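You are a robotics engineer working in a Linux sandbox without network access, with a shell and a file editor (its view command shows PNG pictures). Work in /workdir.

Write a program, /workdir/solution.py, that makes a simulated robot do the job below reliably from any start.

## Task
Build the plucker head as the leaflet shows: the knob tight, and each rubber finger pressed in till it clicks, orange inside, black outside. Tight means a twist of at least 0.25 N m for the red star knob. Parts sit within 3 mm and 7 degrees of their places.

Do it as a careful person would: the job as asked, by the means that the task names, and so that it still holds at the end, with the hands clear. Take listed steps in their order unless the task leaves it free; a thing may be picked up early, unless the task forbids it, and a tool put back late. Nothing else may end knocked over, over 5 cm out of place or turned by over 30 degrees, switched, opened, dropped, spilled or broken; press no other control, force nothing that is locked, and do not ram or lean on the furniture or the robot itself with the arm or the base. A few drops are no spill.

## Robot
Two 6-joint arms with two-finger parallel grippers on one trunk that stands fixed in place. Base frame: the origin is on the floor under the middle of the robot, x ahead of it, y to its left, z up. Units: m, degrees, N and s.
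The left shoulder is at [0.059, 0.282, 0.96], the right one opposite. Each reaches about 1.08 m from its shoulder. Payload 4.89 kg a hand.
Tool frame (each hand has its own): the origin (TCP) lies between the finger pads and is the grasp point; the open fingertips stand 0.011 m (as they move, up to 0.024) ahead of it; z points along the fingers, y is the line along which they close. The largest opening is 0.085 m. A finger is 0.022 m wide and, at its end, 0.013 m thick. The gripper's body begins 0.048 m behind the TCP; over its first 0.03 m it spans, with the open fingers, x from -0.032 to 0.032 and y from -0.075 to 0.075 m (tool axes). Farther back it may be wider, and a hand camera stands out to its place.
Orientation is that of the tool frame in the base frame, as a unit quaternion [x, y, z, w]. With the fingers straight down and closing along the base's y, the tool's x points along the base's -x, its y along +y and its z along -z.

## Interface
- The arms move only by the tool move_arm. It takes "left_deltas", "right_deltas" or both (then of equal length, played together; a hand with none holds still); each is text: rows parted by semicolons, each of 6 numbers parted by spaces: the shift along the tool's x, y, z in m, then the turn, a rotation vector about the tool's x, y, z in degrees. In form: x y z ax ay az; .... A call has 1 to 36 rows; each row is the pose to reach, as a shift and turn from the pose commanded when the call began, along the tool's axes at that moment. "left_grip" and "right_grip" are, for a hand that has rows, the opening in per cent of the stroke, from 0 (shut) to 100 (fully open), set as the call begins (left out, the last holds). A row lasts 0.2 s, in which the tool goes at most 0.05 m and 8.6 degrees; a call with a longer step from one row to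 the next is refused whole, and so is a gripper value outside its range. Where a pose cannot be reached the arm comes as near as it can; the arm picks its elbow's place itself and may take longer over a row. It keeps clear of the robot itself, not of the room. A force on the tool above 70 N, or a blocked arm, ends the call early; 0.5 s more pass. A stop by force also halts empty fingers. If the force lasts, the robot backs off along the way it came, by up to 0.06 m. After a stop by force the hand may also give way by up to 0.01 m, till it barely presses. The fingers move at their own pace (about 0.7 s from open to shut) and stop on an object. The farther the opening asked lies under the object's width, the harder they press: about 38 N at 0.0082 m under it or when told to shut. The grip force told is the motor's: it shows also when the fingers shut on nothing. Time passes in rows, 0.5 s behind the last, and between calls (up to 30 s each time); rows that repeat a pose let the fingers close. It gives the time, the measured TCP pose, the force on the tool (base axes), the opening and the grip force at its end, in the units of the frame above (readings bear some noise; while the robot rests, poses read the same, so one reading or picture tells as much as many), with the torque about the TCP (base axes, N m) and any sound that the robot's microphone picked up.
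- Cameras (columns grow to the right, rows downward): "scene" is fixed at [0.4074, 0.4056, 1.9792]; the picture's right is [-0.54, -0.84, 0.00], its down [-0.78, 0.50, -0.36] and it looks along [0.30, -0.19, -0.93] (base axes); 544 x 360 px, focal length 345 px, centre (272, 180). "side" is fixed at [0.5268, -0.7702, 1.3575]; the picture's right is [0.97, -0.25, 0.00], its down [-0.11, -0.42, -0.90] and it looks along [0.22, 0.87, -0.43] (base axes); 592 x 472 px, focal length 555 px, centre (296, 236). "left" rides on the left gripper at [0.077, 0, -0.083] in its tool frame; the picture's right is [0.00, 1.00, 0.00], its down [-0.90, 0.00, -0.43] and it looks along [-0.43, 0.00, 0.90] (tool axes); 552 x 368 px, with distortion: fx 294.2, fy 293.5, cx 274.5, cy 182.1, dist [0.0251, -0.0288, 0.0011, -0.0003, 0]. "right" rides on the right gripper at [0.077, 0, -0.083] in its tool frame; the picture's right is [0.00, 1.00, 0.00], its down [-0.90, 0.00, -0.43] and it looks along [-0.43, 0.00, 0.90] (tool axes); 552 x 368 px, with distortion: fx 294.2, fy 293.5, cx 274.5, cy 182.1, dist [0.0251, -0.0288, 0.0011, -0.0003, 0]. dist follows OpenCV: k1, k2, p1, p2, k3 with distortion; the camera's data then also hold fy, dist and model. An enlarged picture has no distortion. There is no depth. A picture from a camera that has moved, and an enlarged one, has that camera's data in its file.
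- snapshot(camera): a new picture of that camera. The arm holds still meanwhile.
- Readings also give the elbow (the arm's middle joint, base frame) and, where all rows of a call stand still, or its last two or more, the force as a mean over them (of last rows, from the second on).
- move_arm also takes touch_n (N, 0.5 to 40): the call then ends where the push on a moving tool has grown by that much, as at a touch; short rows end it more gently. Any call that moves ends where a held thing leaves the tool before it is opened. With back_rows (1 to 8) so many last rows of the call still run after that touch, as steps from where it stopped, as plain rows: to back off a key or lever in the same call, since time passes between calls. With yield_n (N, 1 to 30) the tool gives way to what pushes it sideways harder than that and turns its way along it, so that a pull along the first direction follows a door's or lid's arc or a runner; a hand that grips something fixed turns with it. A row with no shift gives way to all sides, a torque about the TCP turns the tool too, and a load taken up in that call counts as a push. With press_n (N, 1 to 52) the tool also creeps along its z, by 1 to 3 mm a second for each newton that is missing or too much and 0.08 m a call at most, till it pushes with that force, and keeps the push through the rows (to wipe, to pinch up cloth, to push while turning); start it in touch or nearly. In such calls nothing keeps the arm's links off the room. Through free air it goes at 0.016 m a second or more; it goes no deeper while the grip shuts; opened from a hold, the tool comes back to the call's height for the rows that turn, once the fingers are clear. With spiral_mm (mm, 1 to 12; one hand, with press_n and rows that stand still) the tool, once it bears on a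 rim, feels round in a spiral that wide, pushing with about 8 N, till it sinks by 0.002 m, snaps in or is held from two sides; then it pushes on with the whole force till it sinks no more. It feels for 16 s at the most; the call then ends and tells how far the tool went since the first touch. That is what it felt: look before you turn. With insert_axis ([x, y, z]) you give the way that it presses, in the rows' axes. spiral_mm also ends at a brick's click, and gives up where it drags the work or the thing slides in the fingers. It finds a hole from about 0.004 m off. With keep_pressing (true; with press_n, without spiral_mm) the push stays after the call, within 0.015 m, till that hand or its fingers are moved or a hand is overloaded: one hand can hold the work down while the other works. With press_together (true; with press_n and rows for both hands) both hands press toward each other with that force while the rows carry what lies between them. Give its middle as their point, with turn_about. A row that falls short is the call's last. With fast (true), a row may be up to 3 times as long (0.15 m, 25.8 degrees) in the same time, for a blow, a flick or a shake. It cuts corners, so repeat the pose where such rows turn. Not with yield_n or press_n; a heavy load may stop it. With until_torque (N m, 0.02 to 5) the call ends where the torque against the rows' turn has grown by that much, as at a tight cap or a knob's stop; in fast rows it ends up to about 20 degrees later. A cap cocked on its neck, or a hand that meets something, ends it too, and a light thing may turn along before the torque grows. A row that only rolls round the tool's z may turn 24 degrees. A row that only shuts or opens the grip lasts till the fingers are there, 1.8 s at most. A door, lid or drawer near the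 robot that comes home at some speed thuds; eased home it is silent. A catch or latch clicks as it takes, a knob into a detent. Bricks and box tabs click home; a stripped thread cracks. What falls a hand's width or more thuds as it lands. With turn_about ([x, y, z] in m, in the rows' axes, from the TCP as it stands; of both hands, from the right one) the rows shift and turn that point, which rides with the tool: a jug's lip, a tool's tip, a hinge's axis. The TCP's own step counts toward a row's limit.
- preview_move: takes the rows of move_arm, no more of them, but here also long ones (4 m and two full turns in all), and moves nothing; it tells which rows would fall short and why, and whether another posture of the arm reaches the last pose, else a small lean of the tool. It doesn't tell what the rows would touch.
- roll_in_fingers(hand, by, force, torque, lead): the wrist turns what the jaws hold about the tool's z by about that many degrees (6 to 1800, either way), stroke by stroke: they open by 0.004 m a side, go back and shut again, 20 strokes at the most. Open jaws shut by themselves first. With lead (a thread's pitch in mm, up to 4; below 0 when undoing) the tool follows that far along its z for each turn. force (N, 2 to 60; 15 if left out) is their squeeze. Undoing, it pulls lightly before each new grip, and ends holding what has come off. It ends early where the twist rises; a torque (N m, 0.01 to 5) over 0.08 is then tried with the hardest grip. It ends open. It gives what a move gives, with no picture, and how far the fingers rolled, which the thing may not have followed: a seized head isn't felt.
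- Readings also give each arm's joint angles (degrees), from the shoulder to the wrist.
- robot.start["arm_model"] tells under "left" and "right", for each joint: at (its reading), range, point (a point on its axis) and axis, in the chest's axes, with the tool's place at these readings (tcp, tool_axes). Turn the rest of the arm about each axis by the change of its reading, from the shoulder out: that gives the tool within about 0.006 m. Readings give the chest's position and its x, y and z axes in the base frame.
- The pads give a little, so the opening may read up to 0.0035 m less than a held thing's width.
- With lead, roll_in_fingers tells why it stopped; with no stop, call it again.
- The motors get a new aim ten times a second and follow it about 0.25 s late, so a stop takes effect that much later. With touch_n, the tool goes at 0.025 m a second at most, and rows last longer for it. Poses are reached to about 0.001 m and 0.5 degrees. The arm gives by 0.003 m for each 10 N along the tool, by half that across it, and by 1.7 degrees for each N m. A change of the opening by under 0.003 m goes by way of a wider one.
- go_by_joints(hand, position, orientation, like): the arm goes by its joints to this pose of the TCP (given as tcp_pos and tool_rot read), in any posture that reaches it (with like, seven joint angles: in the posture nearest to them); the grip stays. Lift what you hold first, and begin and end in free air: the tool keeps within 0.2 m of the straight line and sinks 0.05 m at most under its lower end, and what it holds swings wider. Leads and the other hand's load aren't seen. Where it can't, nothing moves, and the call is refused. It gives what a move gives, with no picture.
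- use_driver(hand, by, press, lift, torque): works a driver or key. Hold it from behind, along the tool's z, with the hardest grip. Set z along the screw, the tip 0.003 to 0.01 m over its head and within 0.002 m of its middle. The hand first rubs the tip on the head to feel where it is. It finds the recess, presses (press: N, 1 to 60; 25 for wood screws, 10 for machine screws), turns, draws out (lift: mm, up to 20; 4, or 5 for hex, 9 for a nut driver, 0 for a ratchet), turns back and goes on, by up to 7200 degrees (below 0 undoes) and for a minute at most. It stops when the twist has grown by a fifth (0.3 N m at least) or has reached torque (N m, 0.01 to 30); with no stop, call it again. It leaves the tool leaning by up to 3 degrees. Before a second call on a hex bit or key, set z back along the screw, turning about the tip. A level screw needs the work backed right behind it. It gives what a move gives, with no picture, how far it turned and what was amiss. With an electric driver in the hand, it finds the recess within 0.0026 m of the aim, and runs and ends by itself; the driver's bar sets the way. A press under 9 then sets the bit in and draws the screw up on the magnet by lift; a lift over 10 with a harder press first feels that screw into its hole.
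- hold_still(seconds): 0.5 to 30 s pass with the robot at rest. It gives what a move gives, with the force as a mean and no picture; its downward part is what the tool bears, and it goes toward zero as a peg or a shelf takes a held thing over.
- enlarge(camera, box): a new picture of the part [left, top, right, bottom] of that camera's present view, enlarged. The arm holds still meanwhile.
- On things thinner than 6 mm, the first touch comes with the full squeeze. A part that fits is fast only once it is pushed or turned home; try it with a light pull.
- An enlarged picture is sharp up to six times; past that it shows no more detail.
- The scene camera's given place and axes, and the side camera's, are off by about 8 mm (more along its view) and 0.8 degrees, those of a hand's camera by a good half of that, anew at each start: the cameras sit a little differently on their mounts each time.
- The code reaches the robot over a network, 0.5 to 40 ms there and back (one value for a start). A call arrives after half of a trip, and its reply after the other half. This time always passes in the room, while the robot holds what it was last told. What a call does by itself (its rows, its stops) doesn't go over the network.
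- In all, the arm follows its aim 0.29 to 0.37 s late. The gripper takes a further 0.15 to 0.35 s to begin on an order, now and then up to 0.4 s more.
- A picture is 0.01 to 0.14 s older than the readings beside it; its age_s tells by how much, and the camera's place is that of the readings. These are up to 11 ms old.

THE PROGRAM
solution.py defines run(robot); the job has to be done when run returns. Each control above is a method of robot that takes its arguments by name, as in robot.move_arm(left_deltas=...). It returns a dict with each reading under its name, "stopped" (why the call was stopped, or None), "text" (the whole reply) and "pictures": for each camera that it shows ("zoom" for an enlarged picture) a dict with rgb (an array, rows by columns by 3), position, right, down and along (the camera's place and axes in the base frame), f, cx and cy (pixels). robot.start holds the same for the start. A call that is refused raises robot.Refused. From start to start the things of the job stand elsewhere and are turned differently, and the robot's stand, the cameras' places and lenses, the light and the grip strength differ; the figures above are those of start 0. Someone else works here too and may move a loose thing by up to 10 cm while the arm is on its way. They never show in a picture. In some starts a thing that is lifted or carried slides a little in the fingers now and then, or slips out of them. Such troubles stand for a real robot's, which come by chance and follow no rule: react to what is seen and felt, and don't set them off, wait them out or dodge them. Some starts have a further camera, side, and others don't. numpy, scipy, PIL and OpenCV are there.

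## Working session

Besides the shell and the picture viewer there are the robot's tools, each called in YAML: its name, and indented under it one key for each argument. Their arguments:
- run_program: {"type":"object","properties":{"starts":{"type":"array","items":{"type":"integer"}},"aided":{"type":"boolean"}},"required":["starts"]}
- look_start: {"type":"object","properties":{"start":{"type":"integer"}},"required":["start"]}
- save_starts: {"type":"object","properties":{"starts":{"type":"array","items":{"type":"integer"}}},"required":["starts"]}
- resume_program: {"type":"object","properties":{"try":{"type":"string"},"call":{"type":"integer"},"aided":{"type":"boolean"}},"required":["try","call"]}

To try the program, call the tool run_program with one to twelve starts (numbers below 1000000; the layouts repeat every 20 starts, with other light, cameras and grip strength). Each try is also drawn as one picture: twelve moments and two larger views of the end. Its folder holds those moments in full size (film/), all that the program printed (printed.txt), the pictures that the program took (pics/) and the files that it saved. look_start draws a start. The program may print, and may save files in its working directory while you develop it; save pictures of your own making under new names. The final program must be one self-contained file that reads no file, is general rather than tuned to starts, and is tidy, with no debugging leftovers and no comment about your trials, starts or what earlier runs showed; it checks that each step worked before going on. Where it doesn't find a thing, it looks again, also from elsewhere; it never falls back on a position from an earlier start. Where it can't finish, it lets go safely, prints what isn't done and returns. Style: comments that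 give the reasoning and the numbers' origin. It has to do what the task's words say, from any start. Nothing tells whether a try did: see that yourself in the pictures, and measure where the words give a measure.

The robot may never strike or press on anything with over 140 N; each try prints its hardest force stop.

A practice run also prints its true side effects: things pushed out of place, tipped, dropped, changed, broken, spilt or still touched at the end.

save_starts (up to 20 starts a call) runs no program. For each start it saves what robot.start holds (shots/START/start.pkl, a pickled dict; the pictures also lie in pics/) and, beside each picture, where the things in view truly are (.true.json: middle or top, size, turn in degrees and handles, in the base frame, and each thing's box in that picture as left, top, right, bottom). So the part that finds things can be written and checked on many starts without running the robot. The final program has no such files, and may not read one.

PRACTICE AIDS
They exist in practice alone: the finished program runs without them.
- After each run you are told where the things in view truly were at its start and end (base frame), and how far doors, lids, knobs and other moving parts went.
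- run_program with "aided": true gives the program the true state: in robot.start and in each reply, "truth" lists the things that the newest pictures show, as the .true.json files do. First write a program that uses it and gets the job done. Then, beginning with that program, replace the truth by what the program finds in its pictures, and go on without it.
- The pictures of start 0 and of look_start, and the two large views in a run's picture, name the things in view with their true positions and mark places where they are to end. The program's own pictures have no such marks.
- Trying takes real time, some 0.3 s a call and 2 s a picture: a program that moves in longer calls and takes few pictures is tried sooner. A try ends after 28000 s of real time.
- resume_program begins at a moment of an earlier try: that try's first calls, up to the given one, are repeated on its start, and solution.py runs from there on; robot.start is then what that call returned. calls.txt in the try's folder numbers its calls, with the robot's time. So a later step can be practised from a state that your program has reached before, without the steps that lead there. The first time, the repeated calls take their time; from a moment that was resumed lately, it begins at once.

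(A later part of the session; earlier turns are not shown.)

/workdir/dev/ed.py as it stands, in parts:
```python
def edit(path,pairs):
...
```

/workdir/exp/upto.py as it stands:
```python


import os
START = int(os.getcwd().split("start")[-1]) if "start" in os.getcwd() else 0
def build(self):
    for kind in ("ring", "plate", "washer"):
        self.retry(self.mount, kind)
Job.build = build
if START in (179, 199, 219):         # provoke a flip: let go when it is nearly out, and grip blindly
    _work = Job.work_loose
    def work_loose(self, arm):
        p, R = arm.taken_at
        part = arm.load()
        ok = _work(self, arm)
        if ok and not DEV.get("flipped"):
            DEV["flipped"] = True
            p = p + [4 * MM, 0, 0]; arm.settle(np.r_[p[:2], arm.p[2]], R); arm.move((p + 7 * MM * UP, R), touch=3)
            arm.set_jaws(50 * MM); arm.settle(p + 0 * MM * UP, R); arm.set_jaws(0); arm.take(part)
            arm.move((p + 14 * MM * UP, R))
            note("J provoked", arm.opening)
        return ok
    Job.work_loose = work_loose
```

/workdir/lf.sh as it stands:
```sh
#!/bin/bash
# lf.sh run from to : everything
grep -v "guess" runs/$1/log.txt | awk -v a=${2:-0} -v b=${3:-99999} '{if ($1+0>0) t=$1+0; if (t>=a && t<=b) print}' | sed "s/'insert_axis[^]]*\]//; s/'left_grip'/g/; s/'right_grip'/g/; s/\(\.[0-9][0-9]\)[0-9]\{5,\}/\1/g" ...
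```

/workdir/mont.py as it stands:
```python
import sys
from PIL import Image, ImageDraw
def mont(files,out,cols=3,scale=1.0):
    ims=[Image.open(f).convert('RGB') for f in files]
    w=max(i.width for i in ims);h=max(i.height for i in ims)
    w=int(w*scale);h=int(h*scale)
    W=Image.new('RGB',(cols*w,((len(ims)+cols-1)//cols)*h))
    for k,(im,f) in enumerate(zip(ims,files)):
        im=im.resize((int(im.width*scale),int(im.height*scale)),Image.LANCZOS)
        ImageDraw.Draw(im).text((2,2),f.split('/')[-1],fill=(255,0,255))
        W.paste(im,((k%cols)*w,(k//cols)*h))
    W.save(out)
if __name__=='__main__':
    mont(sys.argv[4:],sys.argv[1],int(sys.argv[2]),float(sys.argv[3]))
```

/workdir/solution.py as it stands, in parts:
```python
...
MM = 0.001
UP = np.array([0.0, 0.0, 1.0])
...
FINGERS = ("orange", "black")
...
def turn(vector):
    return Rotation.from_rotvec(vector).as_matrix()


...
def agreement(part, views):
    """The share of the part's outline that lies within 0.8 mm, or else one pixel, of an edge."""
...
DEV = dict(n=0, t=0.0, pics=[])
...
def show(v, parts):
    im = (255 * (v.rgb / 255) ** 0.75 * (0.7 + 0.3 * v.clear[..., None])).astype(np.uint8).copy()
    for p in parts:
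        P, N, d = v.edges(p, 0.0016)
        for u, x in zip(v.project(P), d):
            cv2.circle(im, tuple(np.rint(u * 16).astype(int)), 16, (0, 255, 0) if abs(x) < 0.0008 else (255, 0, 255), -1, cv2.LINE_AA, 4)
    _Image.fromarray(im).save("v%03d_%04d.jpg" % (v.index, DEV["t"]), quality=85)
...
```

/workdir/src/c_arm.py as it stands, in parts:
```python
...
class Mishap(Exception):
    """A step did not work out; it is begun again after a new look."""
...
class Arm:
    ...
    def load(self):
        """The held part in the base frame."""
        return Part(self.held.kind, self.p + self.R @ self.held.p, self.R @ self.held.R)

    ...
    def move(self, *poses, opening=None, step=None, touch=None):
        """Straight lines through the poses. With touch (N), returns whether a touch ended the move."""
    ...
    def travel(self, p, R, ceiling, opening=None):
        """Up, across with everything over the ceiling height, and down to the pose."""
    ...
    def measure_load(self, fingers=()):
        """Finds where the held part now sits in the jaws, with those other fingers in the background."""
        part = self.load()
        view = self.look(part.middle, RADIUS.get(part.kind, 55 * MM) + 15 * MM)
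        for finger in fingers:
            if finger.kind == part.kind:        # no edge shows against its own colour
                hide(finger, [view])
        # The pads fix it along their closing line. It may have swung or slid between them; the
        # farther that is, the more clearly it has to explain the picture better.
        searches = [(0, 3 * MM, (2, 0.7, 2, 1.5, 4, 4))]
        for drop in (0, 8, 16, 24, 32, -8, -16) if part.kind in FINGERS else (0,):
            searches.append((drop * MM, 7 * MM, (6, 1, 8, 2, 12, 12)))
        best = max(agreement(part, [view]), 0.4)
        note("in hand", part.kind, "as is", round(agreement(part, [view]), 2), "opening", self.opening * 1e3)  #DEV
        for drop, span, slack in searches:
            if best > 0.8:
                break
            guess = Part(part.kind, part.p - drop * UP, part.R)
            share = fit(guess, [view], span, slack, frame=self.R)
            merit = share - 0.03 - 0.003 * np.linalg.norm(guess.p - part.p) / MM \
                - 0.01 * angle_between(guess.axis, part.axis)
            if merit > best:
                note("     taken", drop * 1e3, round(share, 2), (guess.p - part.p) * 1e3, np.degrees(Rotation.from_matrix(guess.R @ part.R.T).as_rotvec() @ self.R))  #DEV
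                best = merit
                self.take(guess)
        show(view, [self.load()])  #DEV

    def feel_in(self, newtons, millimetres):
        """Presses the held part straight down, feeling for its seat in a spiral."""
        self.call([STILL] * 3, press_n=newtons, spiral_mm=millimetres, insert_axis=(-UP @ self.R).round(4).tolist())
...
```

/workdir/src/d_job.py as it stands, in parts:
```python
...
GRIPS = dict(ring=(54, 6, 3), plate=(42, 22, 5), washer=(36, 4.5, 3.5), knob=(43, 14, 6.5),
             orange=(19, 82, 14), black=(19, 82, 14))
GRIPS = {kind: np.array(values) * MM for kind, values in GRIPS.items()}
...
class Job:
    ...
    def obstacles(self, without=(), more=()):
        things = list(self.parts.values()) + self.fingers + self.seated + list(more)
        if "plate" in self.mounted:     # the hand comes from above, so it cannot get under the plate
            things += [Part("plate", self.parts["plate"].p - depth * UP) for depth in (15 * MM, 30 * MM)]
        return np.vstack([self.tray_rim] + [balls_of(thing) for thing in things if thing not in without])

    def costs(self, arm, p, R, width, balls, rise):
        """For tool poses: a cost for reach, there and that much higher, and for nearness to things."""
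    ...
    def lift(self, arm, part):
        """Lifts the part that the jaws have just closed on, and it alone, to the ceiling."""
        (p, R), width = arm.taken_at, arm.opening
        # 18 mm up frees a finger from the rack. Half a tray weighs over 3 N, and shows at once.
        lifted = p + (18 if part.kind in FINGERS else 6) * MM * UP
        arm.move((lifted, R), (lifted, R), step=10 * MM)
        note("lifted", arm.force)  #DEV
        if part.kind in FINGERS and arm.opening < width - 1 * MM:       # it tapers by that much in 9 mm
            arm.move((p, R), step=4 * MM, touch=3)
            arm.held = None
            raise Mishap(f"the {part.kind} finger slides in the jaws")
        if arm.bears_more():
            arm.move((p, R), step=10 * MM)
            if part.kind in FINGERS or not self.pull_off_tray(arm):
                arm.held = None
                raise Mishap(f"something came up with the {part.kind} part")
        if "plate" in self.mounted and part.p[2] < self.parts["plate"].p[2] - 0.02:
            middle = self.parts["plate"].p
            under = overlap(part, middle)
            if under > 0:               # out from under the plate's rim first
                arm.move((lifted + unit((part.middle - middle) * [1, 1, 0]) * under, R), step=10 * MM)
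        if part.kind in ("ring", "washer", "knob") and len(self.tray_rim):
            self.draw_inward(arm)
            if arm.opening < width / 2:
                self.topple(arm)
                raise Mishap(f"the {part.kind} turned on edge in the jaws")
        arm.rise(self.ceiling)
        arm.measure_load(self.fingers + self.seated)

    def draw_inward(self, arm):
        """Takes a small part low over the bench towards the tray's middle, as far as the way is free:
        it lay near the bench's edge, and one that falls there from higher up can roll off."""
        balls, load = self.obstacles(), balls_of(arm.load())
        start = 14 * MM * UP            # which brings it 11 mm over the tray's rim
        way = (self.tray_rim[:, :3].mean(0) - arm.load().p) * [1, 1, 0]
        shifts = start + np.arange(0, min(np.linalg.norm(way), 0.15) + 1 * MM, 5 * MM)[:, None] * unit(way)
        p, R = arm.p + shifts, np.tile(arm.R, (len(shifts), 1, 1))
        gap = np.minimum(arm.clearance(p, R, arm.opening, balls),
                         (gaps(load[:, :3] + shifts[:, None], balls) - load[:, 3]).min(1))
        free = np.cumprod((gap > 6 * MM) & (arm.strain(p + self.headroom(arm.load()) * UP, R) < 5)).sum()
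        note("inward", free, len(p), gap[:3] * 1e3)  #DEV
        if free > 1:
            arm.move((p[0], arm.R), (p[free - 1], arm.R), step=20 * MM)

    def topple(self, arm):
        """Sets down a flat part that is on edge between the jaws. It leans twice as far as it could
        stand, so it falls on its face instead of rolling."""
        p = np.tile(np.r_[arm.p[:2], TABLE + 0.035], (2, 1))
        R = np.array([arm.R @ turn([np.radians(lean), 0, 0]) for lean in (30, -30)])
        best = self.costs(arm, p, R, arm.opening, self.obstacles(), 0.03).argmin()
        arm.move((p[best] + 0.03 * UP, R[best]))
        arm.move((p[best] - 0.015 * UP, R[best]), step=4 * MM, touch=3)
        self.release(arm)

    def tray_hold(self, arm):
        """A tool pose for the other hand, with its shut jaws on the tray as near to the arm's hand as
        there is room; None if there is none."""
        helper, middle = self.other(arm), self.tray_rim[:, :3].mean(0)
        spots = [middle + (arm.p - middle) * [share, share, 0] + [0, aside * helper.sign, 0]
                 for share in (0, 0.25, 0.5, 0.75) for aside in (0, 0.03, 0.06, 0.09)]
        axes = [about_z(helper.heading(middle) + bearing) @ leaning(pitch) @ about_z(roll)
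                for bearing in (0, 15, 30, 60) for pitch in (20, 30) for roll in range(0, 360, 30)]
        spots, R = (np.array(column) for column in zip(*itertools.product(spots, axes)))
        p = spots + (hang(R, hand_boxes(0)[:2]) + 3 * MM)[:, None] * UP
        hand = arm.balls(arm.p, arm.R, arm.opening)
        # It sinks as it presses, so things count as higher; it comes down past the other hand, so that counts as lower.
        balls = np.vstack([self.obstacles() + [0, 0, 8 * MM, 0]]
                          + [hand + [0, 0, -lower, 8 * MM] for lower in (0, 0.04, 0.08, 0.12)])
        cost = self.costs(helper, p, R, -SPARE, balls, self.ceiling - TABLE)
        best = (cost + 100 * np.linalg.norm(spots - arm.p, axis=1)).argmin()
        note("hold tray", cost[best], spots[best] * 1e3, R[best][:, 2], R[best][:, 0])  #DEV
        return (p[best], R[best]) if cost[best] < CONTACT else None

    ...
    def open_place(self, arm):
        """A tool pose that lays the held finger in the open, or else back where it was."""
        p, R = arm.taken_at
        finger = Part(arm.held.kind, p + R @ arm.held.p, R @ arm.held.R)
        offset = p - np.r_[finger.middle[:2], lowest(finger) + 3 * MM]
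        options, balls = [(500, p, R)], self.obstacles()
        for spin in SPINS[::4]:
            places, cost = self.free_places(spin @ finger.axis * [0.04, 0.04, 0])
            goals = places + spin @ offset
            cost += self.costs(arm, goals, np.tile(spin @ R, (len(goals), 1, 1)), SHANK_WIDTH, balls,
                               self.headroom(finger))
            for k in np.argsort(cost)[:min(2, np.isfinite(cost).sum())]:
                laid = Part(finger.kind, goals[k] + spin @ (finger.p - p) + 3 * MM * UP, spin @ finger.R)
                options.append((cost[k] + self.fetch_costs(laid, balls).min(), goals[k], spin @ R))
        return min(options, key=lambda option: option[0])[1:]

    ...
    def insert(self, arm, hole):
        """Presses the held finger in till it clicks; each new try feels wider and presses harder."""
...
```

```bash
cd /workdir && for s in 179 199 219; do echo "== $s"; grep -E " J |MISHAP|last look left washer|fed washer|in hand washer|inspect washer|passed its limit" runs/046_start$s/log.txt | sed 's/washer //; s/yaw [-0-9.]* //; s/helper.*//' | cut -c1-130 | head -24; done; t=$(grep "MISHAP" runs/046_start179/log.txt | head -1 | awk '{print int($1)}'); ./lf.sh 046_start179 $((t-25)) $((t+5)) 170;  t=$(grep "MISHAP" runs/046_start219/log.txt | head -1 | awk '{print int($1)}'); ./lf.sh 046_start219 $((t-12)) $((t+1)) 130; ls runs/046_start179/v0[3-5]*
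```

```text
== 179
  43.1 inspect [647.9 340.8 845.2] tilt 1.2 0.81
 182.9 last look left [647.9 341.2 845.2] tilt 0.5 0.77 [ 0.12  0.5  -0.  ] cost 0.80
 340.3 J open [647.6 341.4 848.4] tilt 3.1 0.72 0.00
 424.9 J provoked 0.04
 438.9 in hand as is 0.11 opening 36.80
 442.0 in hand as is 0.09 opening 36.80
 460.0 fed [747.   23.3 930.4] tilt 0.5 [ 0.14  3.58 11.41]
 461.0 in hand as is 0.09 opening 36.20
 469.3 MISHAP the part left the left hand
 555.2 inspect [974.  590.9 845.1] tilt 1.4 0.18
 563.1 inspect [970.9  93.1 897.1] tilt 11.5 0.29
 563.1 MISHAP the is nowhere to be seen
 622.9 inspect [982.9 556.8 841. ] tilt 3.8 0.18
 662.4 inspect [980.7 557.2 842.3] tilt 7.5 0.18
 666.9 inspect [860.  577.7 923.1] tilt 14.1 0.00
 671.8 inspect [924.4 583.  877.8] tilt 5.9 0.06
 676.5 inspect [883.8 580.1 906.5] tilt 13.0 0.01
 682.2 inspect [971.1  93.7 896.8] tilt 9.7 0.29
 687.8 inspect [858.1 577.4 924.5] tilt 14.4 0.00
 687.8 MISHAP the is nowhere to be seen
 743.5 inspect [971.  587.7 844.4] tilt 13.4 0.19
 783.4 inspect [978.1 558.3 845.3] tilt 7.9 0.16
 783.4 MISHAP the is nowhere to be seen
 844.6 inspect [980.3 557.2 842.1] tilt 8.8 0.14
== 199
  43.1 inspect [648.8 340.9 844.6] tilt 1.8 0.86
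 160.8 last look left [648.2 340.9 844.6] tilt 1.6 0.74 [-0.55  0.02  0.05] cost 0.80
 320.1 J open [649.9 340.7 847.8] tilt 1.3 0.80 0.10
 431.9 MISHAP the part left the left hand
 463.0 inspect [676.7 343.3 843.8] tilt 0.8 0.90
 500.8 last look left [676.3 343.8 843.8] tilt 0.1 0.88 [-0.36  0.56 -0.07] cost 0.30
 511.5 in hand as is 0.88 opening 35.90
 514.1 in hand as is 0.88 opening 35.90
 522.1 fed [747.9  20.3 918.5] tilt 0.1 [ 0.21  0.6  -0.17]
 529.5 inspect [747.8  20.1 918.7] tilt 0.6 0.82
== 219
  44.2 inspect [649.  341.  844.5] tilt 1.6 0.88
 172.1 last look left [649.1 341.  844.5] tilt 0.6 0.83 [ 0.23  0.01 -0.03] cost 0.80
 317.0 J open [649.1 340.8 847.6] tilt 1.3 0.85 0.10
 404.1    . l n=1 {'left_grip': 0.0} p=[654.6 344.2 877. ] F=[ 1.8 -4.2 19.5] T=[-0.01, 0.04, 0.01] o=7.4 stopped in row 1 (left h
 405.2 J provoked 0.01
 426.0 MISHAP the turned on edge in the jaws
 452.7 inspect [674.  347.6 843.6] tilt 0.4 0.90
 487.0 last look left [674.3 347.3 843.5] tilt 0.7 0.88 [ 0.36 -0.37 -0.08] cost 2.10
 494.2 MISHAP the jaws did not close on the part alone
 520.7 inspect [742.6 291.9 843. ] tilt 0.7 0.86
 554.4 last look left [742.8 291.2 843.4] tilt 0.3 0.88 [ 0.27 -0.67  0.41] cost 0.00
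 565.7 in hand as is 0.82 opening 36.30
 568.3 in hand as is 0.82 opening 36.30
 575.8 fed [748.   19.4 917.9] tilt 0.2 [ 0.41 -0.54 -0.59]
 582.2 inspect [747.3  19.8 918.3] tilt 0.9 0.85
 446.6    . l n=10 {'touch_n': 8} p=[748.1  15.2 971. ] F=[ 0.   0.1 -0.7] T=[0.01, 0.0, 0.04] o=36.8  
 447.6    . l n=2 {'touch_n': 8} p=[747.1  14.7 971.9] F=[-0.2 -0.2 -1. ] T=[-0.01, 0.0, 0.02] o=36.8  
 449.3    . l n=9 {'touch_n': 3} p=[746.7  16.2 959.4] F=[ 0.7 -0.7  0. ] T=[0.03, 0.02, -0.01] o=36.8 stopped in row 6 (left hand): the force on the tool changed by as m
 452.3    . l n=12 {'press_n': 8, 'keep_pressing': True, } p=[747.5  16.  958.9] F=[2.2 1.8 6.6] T=[0.1, -0.07, 0.0] o=36.2  
 460.0    . l n=3 {'press_n': 10, 'spiral_mm': 3, } p=[747.3  18.6 955.4] F=[1.2 2.2 7.1] T=[-0.09, 0.0, 0.0] o=36.2 stopped in row 3 (left hand): it sank and bears again
 460.0 fed washer [747.   23.3 930.4] tilt 0.5 yaw -83.4 [ 0.14  3.58 11.41]
 461.0    . l n=2  p=[747.3  18.7 959.1] F=[ 0.5 -0.7  0.4] T=[-0.05, -0.02, 0.0] o=36.2  
 461.0 in hand washer as is 0.09 opening 36.20
 462.4    . l n=3 {'touch_n': 8} p=[747.7  15.5 970.8] F=[ 0.3 -0.6 -1.9] T=[-0.01, -0.01, 0.03] o=36.2  
 463.4    . l n=2 {'touch_n': 8} p=[747.1  13.8 971. ] F=[ 0.3  0.  -1. ] T=[-0.01, 0.01, -0.05] o=36.2  
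 465.0    . l n=9 {'touch_n': 3} p=[747.4  13.9 959.2] F=[ 0.2 -0.1  0.7] T=[0.01, 0.0, 0.06] o=36.2 stopped in row 5 (left hand): the force on the tool changed by as muc
 468.1    . l n=12 {'press_n': 8, 'keep_pressing': True, } p=[747.4  13.9 959.1] F=[ 0.5 -0.3  6.4] T=[0.03, -0.01, 0.03] o=36.2  
 469.3    . l n=3 {'press_n': 10, 'spiral_mm': 5, } p=[746.7  15.1 951.6] F=[ 0.7 -0.5  3.2] T=[-0.03, 0.0, 0.07] o=16.5 stopped in row 3 (left hand): the held thing left
 469.3 MISHAP the washer part left the left hand
 471.0    . l n=1 {g: 33.52} p=[746.7  15.2 951.6] F=[0.1 0.  0.1] T=[-0.02, 0.03, 0.01] o=29.5  
 472.2    . l n=3  p=[ 746.8   13.8 1041.4] F=[-0.3  0.   0.2] T=[0.02, -0.01, 0.04] o=28.9  
 473.6    . r n=1 {g: 14.11} p=[ 453.6 -550.8 1151. ] F=[-0.   0.1  0.1] T=[0.0, -0.03, -0.03] o=12.1  
 415.0    . r n=19  p=[ 448.3 -547.1 1152. ] F=[0.  0.  0.2] T=[0.03, 0.0, -0.04] o=0.0  ['stops so far: 1, the hardest at 70 N']
 415.0 inward 30 30 [15.5  15.59 15.51]
 418.7    . l n=10  p=[794.6 330.4 898.5] F=[-0.1  0.3 -0.3] T=[0.01, -0.01, 0.03] o=7.6  ['stops so far: 1, the hardest at 70 N']
 420.5    . l n=5  p=[794.4 329.9 903.3] F=[ 0.6 -0.2 -0.8] T=[-0.02, -0.01, 0.02] o=7.6  ['stops so far: 1, the hardest at 70 N']
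 423.1    . l n=12 {'touch_n': 3} p=[795.7 329.9 871.4] F=[0.5 0.3 1.7] T=[-0.01, 0.01, -0.04] o=7.4 stopped in row 11 (left hand)
 424.4    . l n=1 {g: 22.82} p=[795.7 329.9 872.8] F=[ 0.2 -0.3  2.8] T=[-0.03, 0.02, 0.03] o=19.7  ['stops so far: 1, the hardest
 426.0    . l n=4  p=[794.3 329.2 988.5] F=[ 0.  -0.2  0.7] T=[-0.01, -0.02, 0.03] o=19.2  ['stops so far: 1, the hardest at 70 N'
 426.0 MISHAP the washer turned on edge in the jaws
runs/046_start179/v030_0177.jpg
runs/046_start179/v031_0177.jpg
runs/046_start179/v032_0182.jpg
runs/046_start179/v033_0340.jpg
runs/046_start179/v034_0438.jpg
runs/046_start179/v035_0442.jpg
runs/046_start179/v036_0461.jpg
runs/046_start179/v043_0491.jpg
runs/046_start179/v044_0491.jpg
```

```bash
cd /workdir && d=runs/046_start179; ls $d/pics | sed -n '34,52p' | tr '\n' ' '; ls runs/046_start219/v0[3-6]* | tr '\n' ' '; python3 mont.py pics/a.png 3 0.9 $d/v034_0438.jpg $d/v035_0442.jpg $d/v036_0461.jpg $d/v043_0491.jpg $d/v044_0491.jpg $(ls runs/046_start219/v*_048*.jpg | head -1); ./lf.sh 046_start219 486 495 130
```

```text
032_zoom.png 035_zoom.json 035_zoom.png 037_zoom.json 037_zoom.png 039_zoom.json 039_zoom.png 042_zoom.json 042_zoom.png 044_zoom.json 044_zoom.png 046_zoom.json 046_zoom.png 051_zoom.json 051_zoom.png 060_zoom.json 060_zoom.png 063_zoom.json 063_zoom.png runs/046_start219/v030_0166.jpg runs/046_start219/v031_0166.jpg runs/046_start219/v032_0172.jpg runs/046_start219/v033_0317.jpg runs/046_start219/v040_0447.jpg runs/046_start219/v041_0447.jpg runs/046_start219/v042_0452.jpg runs/046_start219/v043_0452.jpg runs/046_start219/v044_0458.jpg runs/046_start219/v045_0458.jpg runs/046_start219/v046_0487.jpg runs/046_start219/v053_0515.jpg runs/046_start219/v054_0515.jpg runs/046_start219/v055_0520.jpg runs/046_start219/v056_0520.jpg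 runs/046_start219/v057_0525.jpg runs/046_start219/v058_0525.jpg runs/046_start219/v059_0554.jpg runs/046_start219/v060_0565.jpg runs/046_start219/v061_0568.jpg runs/046_start219/v062_0582.jpg runs/046_start219/v063_0582.jpg  487.0    . l n=3  p=[676.1 345.9 912.8] F=[-0.2  0.3 -0.2] T=[0.02, 0.0, 0.01] o=51.2  ['stops so far: 1, the hardest at 70 N']
 487.0 last look left washer [674.3 347.3 843.5] tilt 0.7 yaw -0.0 0.88 [ 0.36 -0.37 -0.08] cost 2.10
 488.2    . l n=2  p=[675.3 347.9 912.5] F=[ 0.3 -0.5 -0.2] T=[-0.04, 0.01, -0.02] o=51.2  ['stops so far: 1, the hardest at 70 N'
 489.3    . l n=2  p=[674.  346.4 913.4] F=[ 0.  -0.5 -0.6] T=[-0.02, 0.01, -0.04] o=51.2  ['stops so far: 1, the hardest at 70 N'
 492.1    . l n=7 {'touch_n': 6} p=[673.5 347.8 867. ] F=[0.3 1.1 0.7] T=[-0.02, -0.02, 0.04] o=51.2  ['stops so far: 1, the harde
 494.2    . l n=1 {g: 0.0} p=[673.6 347.7 867.9] F=[-0.2 -0.9  1.8] T=[-0.06, -0.01, -0.04] o=0.0  ['stops so far: 1, the hardest 
 494.2 MISHAP the jaws did not close on the washer part alone
```

View /workdir/pics/a.png

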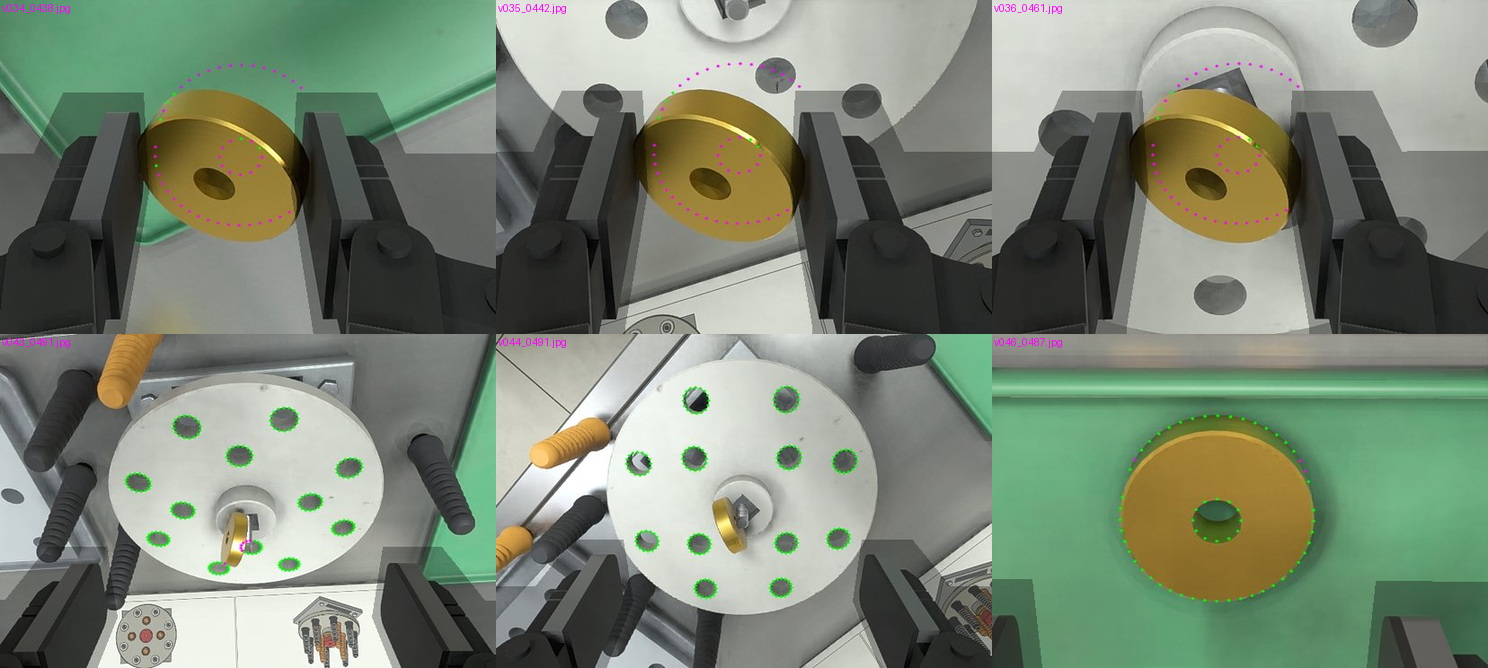

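```bash
cd /workdir && cat > dev/inhand.py <<'EOF'
import glob,re,collections,sys
import numpy as np
res=collections.defaultdict(list)
for f in sorted(glob.glob('runs/0[34]*/log.txt')):
    if int(f[5:8])<int(sys.argv[1]): continue
    cur=None
    for l in open(f):
        m=re.search(r'^\s*([\d.]+) in hand (\w+) as is ([\d.]+)',l)
        if m:
            cur=[float(m.group(3)),f[5:-8],m.group(1)];res[m.group(2)].append(cur)
        m=re.search(r'taken (\S+) ([\d.]+)',l)
        if m and cur: cur[0]=float(m.group(2))
for k,v in res.items():
    s=np.array([x[0] for x in v]);print(k,len(v),np.percentile(s,[1,5,25,50]).round(2),sorted(v)[:7])
EOF
python3 dev/inhand.py 37
```

```text
ring 114 [0.74 0.75 0.77 0.79] [[0.74, '041_start13', '84.8'], [0.74, '042_start117', '79.1'], [0.75, '038_start12', '71.1'], [0.75, '040_start17', '83.3'], [0.75, '042_start110', '70.2'], [0.75, '042_start115', '81.8'], [0.75, '042_start116', '77.0']]
plate 110 [0.83 0.87 0.91 0.93] [[0.8, '042_start110', '99.2'], [0.83, '043_start19', '132.1'], [0.85, '043_start11', '107.7'], [0.86, '038_start6', '100.4'], [0.87, '037_start8', '113.1'], [0.87, '037_start8', '186.1'], [0.87, '038_start19', '162.1']]
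washer 114 [0.01 0.51 0.82 0.85] [[0.0, '043_start19', '1012.0'], [0.0, '043_start19', '1014.5'], [0.07, '043_start19', '1030.5'], [0.09, '046_start179', '442.0'], [0.09, '046_start179', '461.0'], [0.11, '046_start179', '438.9'], [0.72, '042_start110', '128.6']]
knob 84 [0.66 0.69 0.75 0.8 ] [[0.66, '042_start105', '179.5'], [0.66, '042_start105', '181.9'], [0.69, '040_start17', '184.4'], [0.69, '042_start104', '241.7'], [0.69, '042_start117', '201.8'], [0.7, '041_start10', '208.2'], [0.71, '040_start17', '187.3']]
orange 267 [0.67 0.72 0.81 0.83] [[0.14, '037_start3', '596.9'], [0.18, '037_start3', '790.0'], [0.66, '042_start115', '635.7'], [0.68, '037_start18', '1201.8'], [0.68, '038_start3', '874.5'], [0.69, '038_start3', '583.6'], [0.69, '043_start8', '711.8']]
black 558 [0.16 0.68 0.81 0.84] [[0.08, '037_start3', '1775.5'], [0.08, '037_start3', '1785.1'], [0.11, '037_start3', '1794.7'], [0.14, '037_start3', '1666.4'], [0.14, '037_start3', '1754.6'], [0.16, '037_start3', '1680.7'], [0.16, '037_start3', '1736.4']]
```

```bash
cd /workdir && python3 dev/inhand.py 38 | tail -2 | cut -c1-330 && python3 - <<'EOF'
import sys
sys.path.insert(0,'dev')
from ed import edit
edit('src/c_arm.py',[
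('''        show(view, [self.load()])  #DEV
''','''        show(view, [self.load()])  #DEV
        if part.kind not in FINGERS and agreement(self.load(), [view]) < 0.45:      # a good fit has 0.7 or more
            raise Mishap(f"the {part.kind} sits askew in the jaws")
'''),
])
edit('src/d_job.py',[
('''            if arm.opening < width / 2:
                self.topple(arm)
                raise Mishap(f"the {part.kind} turned on edge in the jaws")
''',''),
(('''    def topple(self, arm):
''','''    def tray_hold(self, arm):
'''),''),
('''            arm.move((p[0], arm.R), (p[free - 1], arm.R), step=20 * MM)
''','''            arm.move((p[0], arm.R), (p[free - 1], arm.R), step=20 * MM)
            arm.taken_at = np.r_[arm.p[:2], arm.taken_at[0][2]], arm.R      # a safer place to put it back
'''),
('''            p, R = arm.taken_at
            arm.travel(p + 0.03 * UP, R, self.ceiling)
            arm.move((p, R), touch=4)
''','''            p, R = arm.taken_at
            if arm.opening < GRIPS[arm.held.kind][0] / 2:
                # It has flipped on edge. Leaning twice as far as it could stand, it falls flat instead of rolling.
                R = np.array([R @ turn([np.radians(lean), 0, 0]) for lean in (30, -30)])
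                R = R[self.costs(arm, np.array([p, p]) + 0.01 * UP, R, arm.opening, self.obstacles(), 0.03).argmin()]
            arm.travel(p + 0.035 * UP, R, self.ceiling)
            arm.move((p - 8 * MM * UP, R), step=4 * MM, touch=3)
'''),
])
EOF
sed -n '/def let_go/,/steps 2 to 5/p' src/d_job.py; python3 build.py && cat exp/upto.py >> solution.py
```

```text
orange 170 [0.69 0.72 0.81 0.83] [[0.66, '042_start115', '635.7'], [0.68, '038_start3', '874.5'], [0.69, '038_start3', '583.6'], [0.69, '043_start8', '711.8'], [0.7, '038_start14', '857.4'], [0.7, '042_start105', '601.6'], [0.72, '042_start107', '591.5']]
black 405 [0.68 0.75 0.81 0.84] [[0.57, '043_start8', '968.5'], [0.61, '042_start116', '908.6'], [0.62, '043_start11', '712.0'], [0.68, '038_start3', '1129.9'], [0.68, '042_start108', '841.6'], [0.68, '043_start4', '917.9'], [0.69, '043_start11', '833.0']]
    def let_go(self, arm):
        """Frees the hand: a finger that is held by its top is stood up, anything else is put back."""
        if arm.held is not None and arm.taken_at is None:
            self.stand(arm, arm)
            return
        if arm.held is not None:
            p, R = arm.taken_at
            if arm.opening < GRIPS[arm.held.kind][0] / 2:
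                # It has flipped on edge. Leaning twice as far as it could stand, it falls flat instead of rolling.
                R = np.array([R @ turn([np.radians(lean), 0, 0]) for lean in (30, -30)])
                R = R[self.costs(arm, np.array([p, p]) + 0.01 * UP, R, arm.opening, self.obstacles(), 0.03).argmin()]
            arm.travel(p + 0.035 * UP, R, self.ceiling)
            arm.move((p - 8 * MM * UP, R), step=4 * MM, touch=3)
        self.release(arm)

    # ---- steps 2 to 5: the stack on the hub --------------------------------------------------
1721 lines
```

run_program:
  starts: [179,199,219]
  aided: true

```text
start 179: the program ran to its end; ended at 490 s after 219 calls; force stops 0; side effects: none; picture: runs/047_start179/film.png
truly, at the start (base frame, m): plucker hub middle [0.747, 0.02, 0.891], turned -90.0 degrees; blue seal ring middle [0.704, 0.521, 0.846], turned -148.0 degrees; white finger plate middle [0.832, 0.325, 0.859], turned -70.0 degrees; brass washer middle [0.648, 0.341, 0.849], turned -150.0 degrees; red star knob middle [0.63, 0.193, 0.853], turned 70.0 degrees; black rubber finger middle [0.751, -0.118, 0.888], turned 155.0 degrees; black rubber finger middle [0.624, -0.231, 0.888], turned 53.0 degrees; black rubber finger middle [0.625, -0.334, 0.888], turned -1.0 degrees; black rubber finger middle [0.67, -0.09, 0.888], turned 101.0 degrees; black rubber finger middle [0.825, -0.36, 0.894], turned 139.0 degrees; black rubber finger middle [0.816, -0.092, 0.888], turned 99.0 degrees; black rubber finger middle [0.857, 0.013, 0.888], turned 93.0 degrees; black rubber finger middle [0.824, -0.3, 0.894], turned -90.0 degrees; orange rubber finger middle [0.642, -0.158, 0.888], turned -80.0 degrees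; orange rubber finger middle [0.634, -0.035, 0.888], turned 104.0 degrees; orange rubber finger middle [0.845, -0.476, 0.888], turned -43.0 degrees
truly, at the end (base frame, m): plucker hub middle [0.747, 0.02, 0.891], turned -90.0 degrees; blue seal ring middle [0.748, 0.02, 0.882], turned 167.0 degrees; white finger plate middle [0.747, 0.02, 0.904], turned -90.0 degrees; brass washer middle [0.747, 0.02, 0.923], turned 168.0 degrees; red star knob middle [0.63, 0.195, 0.853], turned 73.0 degrees; black rubber finger middle [0.751, -0.118, 0.888], turned 155.0 degrees; black rubber finger middle [0.624, -0.231, 0.888], turned 53.0 degrees; black rubber finger middle [0.625, -0.334, 0.888], turned -1.0 degrees; black rubber finger middle [0.67, -0.09, 0.888], turned 101.0 degrees; black rubber finger middle [0.825, -0.36, 0.894], turned 139.0 degrees; black rubber finger middle [0.816, -0.092, 0.888], turned 99.0 degrees; black rubber finger middle [0.747, 0.16, 0.889], turned 100.0 degrees; black rubber finger middle [0.824, -0.3, 0.894], turned -90.0 degrees; orange rubber finger middle [0.642, -0.158, 0.888], turned -80.0 degrees; orange rubber finger middle [0.634, -0.035, 0.888], turned 104.0 degrees; orange rubber finger middle [0.845, -0.476, 0.888], turned -43.0 degrees
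the washer part left the left hand
The plucker head is built.

start 199: the program ran to its end; ended at 526 s after 226 calls; force stops 0; side effects: none; picture: runs/047_start199/film.png
truly, at the start (base frame, m): plucker hub middle [0.747, 0.02, 0.891], turned -90.0 degrees; blue seal ring middle [0.704, 0.521, 0.846], turned -148.0 degrees; white finger plate middle [0.832, 0.325, 0.859], turned -70.0 degrees; brass washer middle [0.648, 0.341, 0.849], turned -150.0 degrees; red star knob middle [0.63, 0.193, 0.853], turned 70.0 degrees; black rubber finger middle [0.751, -0.118, 0.888], turned 155.0 degrees; black rubber finger middle [0.624, -0.231, 0.888], turned 53.0 degrees; black rubber finger middle [0.625, -0.334, 0.888], turned -1.0 degrees; black rubber finger middle [0.67, -0.09, 0.888], turned 101.0 degrees; black rubber finger middle [0.825, -0.36, 0.894], turned 139.0 degrees; black rubber finger middle [0.816, -0.092, 0.888], turned 99.0 degrees; black rubber finger middle [0.857, 0.013, 0.888], turned 93.0 degrees; black rubber finger middle [0.824, -0.3, 0.894], turned -90.0 degrees; orange rubber finger middle [0.642, -0.158, 0.888], turned -80.0 degrees; orange rubber finger middle [0.634, -0.035, 0.888], turned 104.0 degrees; orange rubber finger middle [0.845, -0.476, 0.888], turned -43.0 degrees
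truly, at the end (base frame, m): plucker hub middle [0.747, 0.02, 0.891], turned -90.0 degrees; blue seal ring middle [0.747, 0.021, 0.882], turned 169.0 degrees; white finger plate middle [0.748, 0.021, 0.904], turned -90.0 degrees; brass washer middle [0.748, 0.02, 0.923], turned 169.0 degrees; red star knob middle [0.629, 0.194, 0.853], turned 72.0 degrees; black rubber finger middle [0.751, -0.118, 0.888], turned 155.0 degrees; black rubber finger middle [0.624, -0.231, 0.888], turned 53.0 degrees; black rubber finger middle [0.625, -0.334, 0.888], turned -1.0 degrees; black rubber finger middle [0.67, -0.09, 0.888], turned 101.0 degrees; black rubber finger middle [0.825, -0.36, 0.894], turned 139.0 degrees; black rubber finger middle [0.816, -0.092, 0.888], turned 99.0 degrees; black rubber finger middle [0.749, 0.159, 0.889], turned 97.0 degrees; black rubber finger middle [0.824, -0.3, 0.894], turned -90.0 degrees; orange rubber finger middle [0.642, -0.158, 0.888], turned -80.0 degrees; orange rubber finger middle [0.634, -0.035, 0.888], turned 104.0 degrees; orange rubber finger middle [0.845, -0.476, 0.888], turned -43.0 degrees
the washer part left the left hand
The plucker head is built.

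start 219: the program ran to its end; ended at 521 s after 234 calls; force stops 0; side effects: none; picture: runs/047_start219/film.png
truly, at the start (base frame, m): plucker hub middle [0.747, 0.02, 0.891], turned -90.0 degrees; blue seal ring middle [0.704, 0.521, 0.846], turned -148.0 degrees; white finger plate middle [0.832, 0.325, 0.859], turned -70.0 degrees; brass washer middle [0.648, 0.341, 0.849], turned -150.0 degrees; red star knob middle [0.63, 0.193, 0.853], turned 70.0 degrees; black rubber finger middle [0.751, -0.118, 0.888], turned 155.0 degrees; black rubber finger middle [0.624, -0.231, 0.888], turned 53.0 degrees; black rubber finger middle [0.625, -0.334, 0.888], turned -1.0 degrees; black rubber finger middle [0.67, -0.09, 0.888], turned 101.0 degrees; black rubber finger middle [0.825, -0.36, 0.894], turned 139.0 degrees; black rubber finger middle [0.816, -0.092, 0.888], turned 99.0 degrees; black rubber finger middle [0.857, 0.013, 0.888], turned 93.0 degrees; black rubber finger middle [0.824, -0.3, 0.894], turned -90.0 degrees; orange rubber finger middle [0.642, -0.158, 0.888], turned -80.0 degrees; orange rubber finger middle [0.634, -0.035, 0.888], turned 104.0 degrees; orange rubber finger middle [0.845, -0.476, 0.888], turned -43.0 degrees
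truly, at the end (base frame, m): plucker hub middle [0.747, 0.02, 0.891], turned -90.0 degrees; blue seal ring middle [0.747, 0.021, 0.882], turned 168.0 degrees; white finger plate middle [0.748, 0.02, 0.904], turned -90.0 degrees; brass washer middle [0.746, 0.02, 0.923], turned 180.0 degrees; red star knob middle [0.629, 0.194, 0.853], turned 75.0 degrees; black rubber finger middle [0.751, -0.118, 0.888], turned 155.0 degrees; black rubber finger middle [0.624, -0.231, 0.888], turned 53.0 degrees; black rubber finger middle [0.625, -0.334, 0.888], turned -1.0 degrees; black rubber finger middle [0.67, -0.09, 0.888], turned 101.0 degrees; black rubber finger middle [0.825, -0.36, 0.894], turned 139.0 degrees; black rubber finger middle [0.816, -0.092, 0.888], turned 99.0 degrees; black rubber finger middle [0.748, 0.161, 0.889], turned 100.0 degrees; black rubber finger middle [0.824, -0.3, 0.894], turned -90.0 degrees; orange rubber finger middle [0.642, -0.158, 0.888], turned -80.0 degrees; orange rubber finger middle [0.634, -0.035, 0.888], turned 104.0 degrees; orange rubber finger middle [0.845, -0.476, 0.888], turned -43.0 degrees
the washer sits askew in the jaws
The plucker head is built.
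```

```bash
cd /workdir && python3 build.py && wc -l solution.py && ls runs | tail -5 && cat build.py
```

```text
1721 lines
1721 solution.py
046_start59
046_start79
047_start179
047_start199
047_start219
import glob,sys,re
final=len(sys.argv)>1 and sys.argv[1]=='final'
s=''.join(open(f).read() for f in sorted(glob.glob('/workdir/src/[a-z]_*.py')))
if final:
    s=re.sub(r'#DEVBEGIN.*?#DEVEND\n','',s,flags=re.S)
    s=''.join(l for l in s.splitlines(True) if not l.rstrip().endswith('#DEV'))
compile(s,'solution.py','exec');open('/workdir/solution.py','w').write(s);print(len(s.splitlines()),'lines')
```

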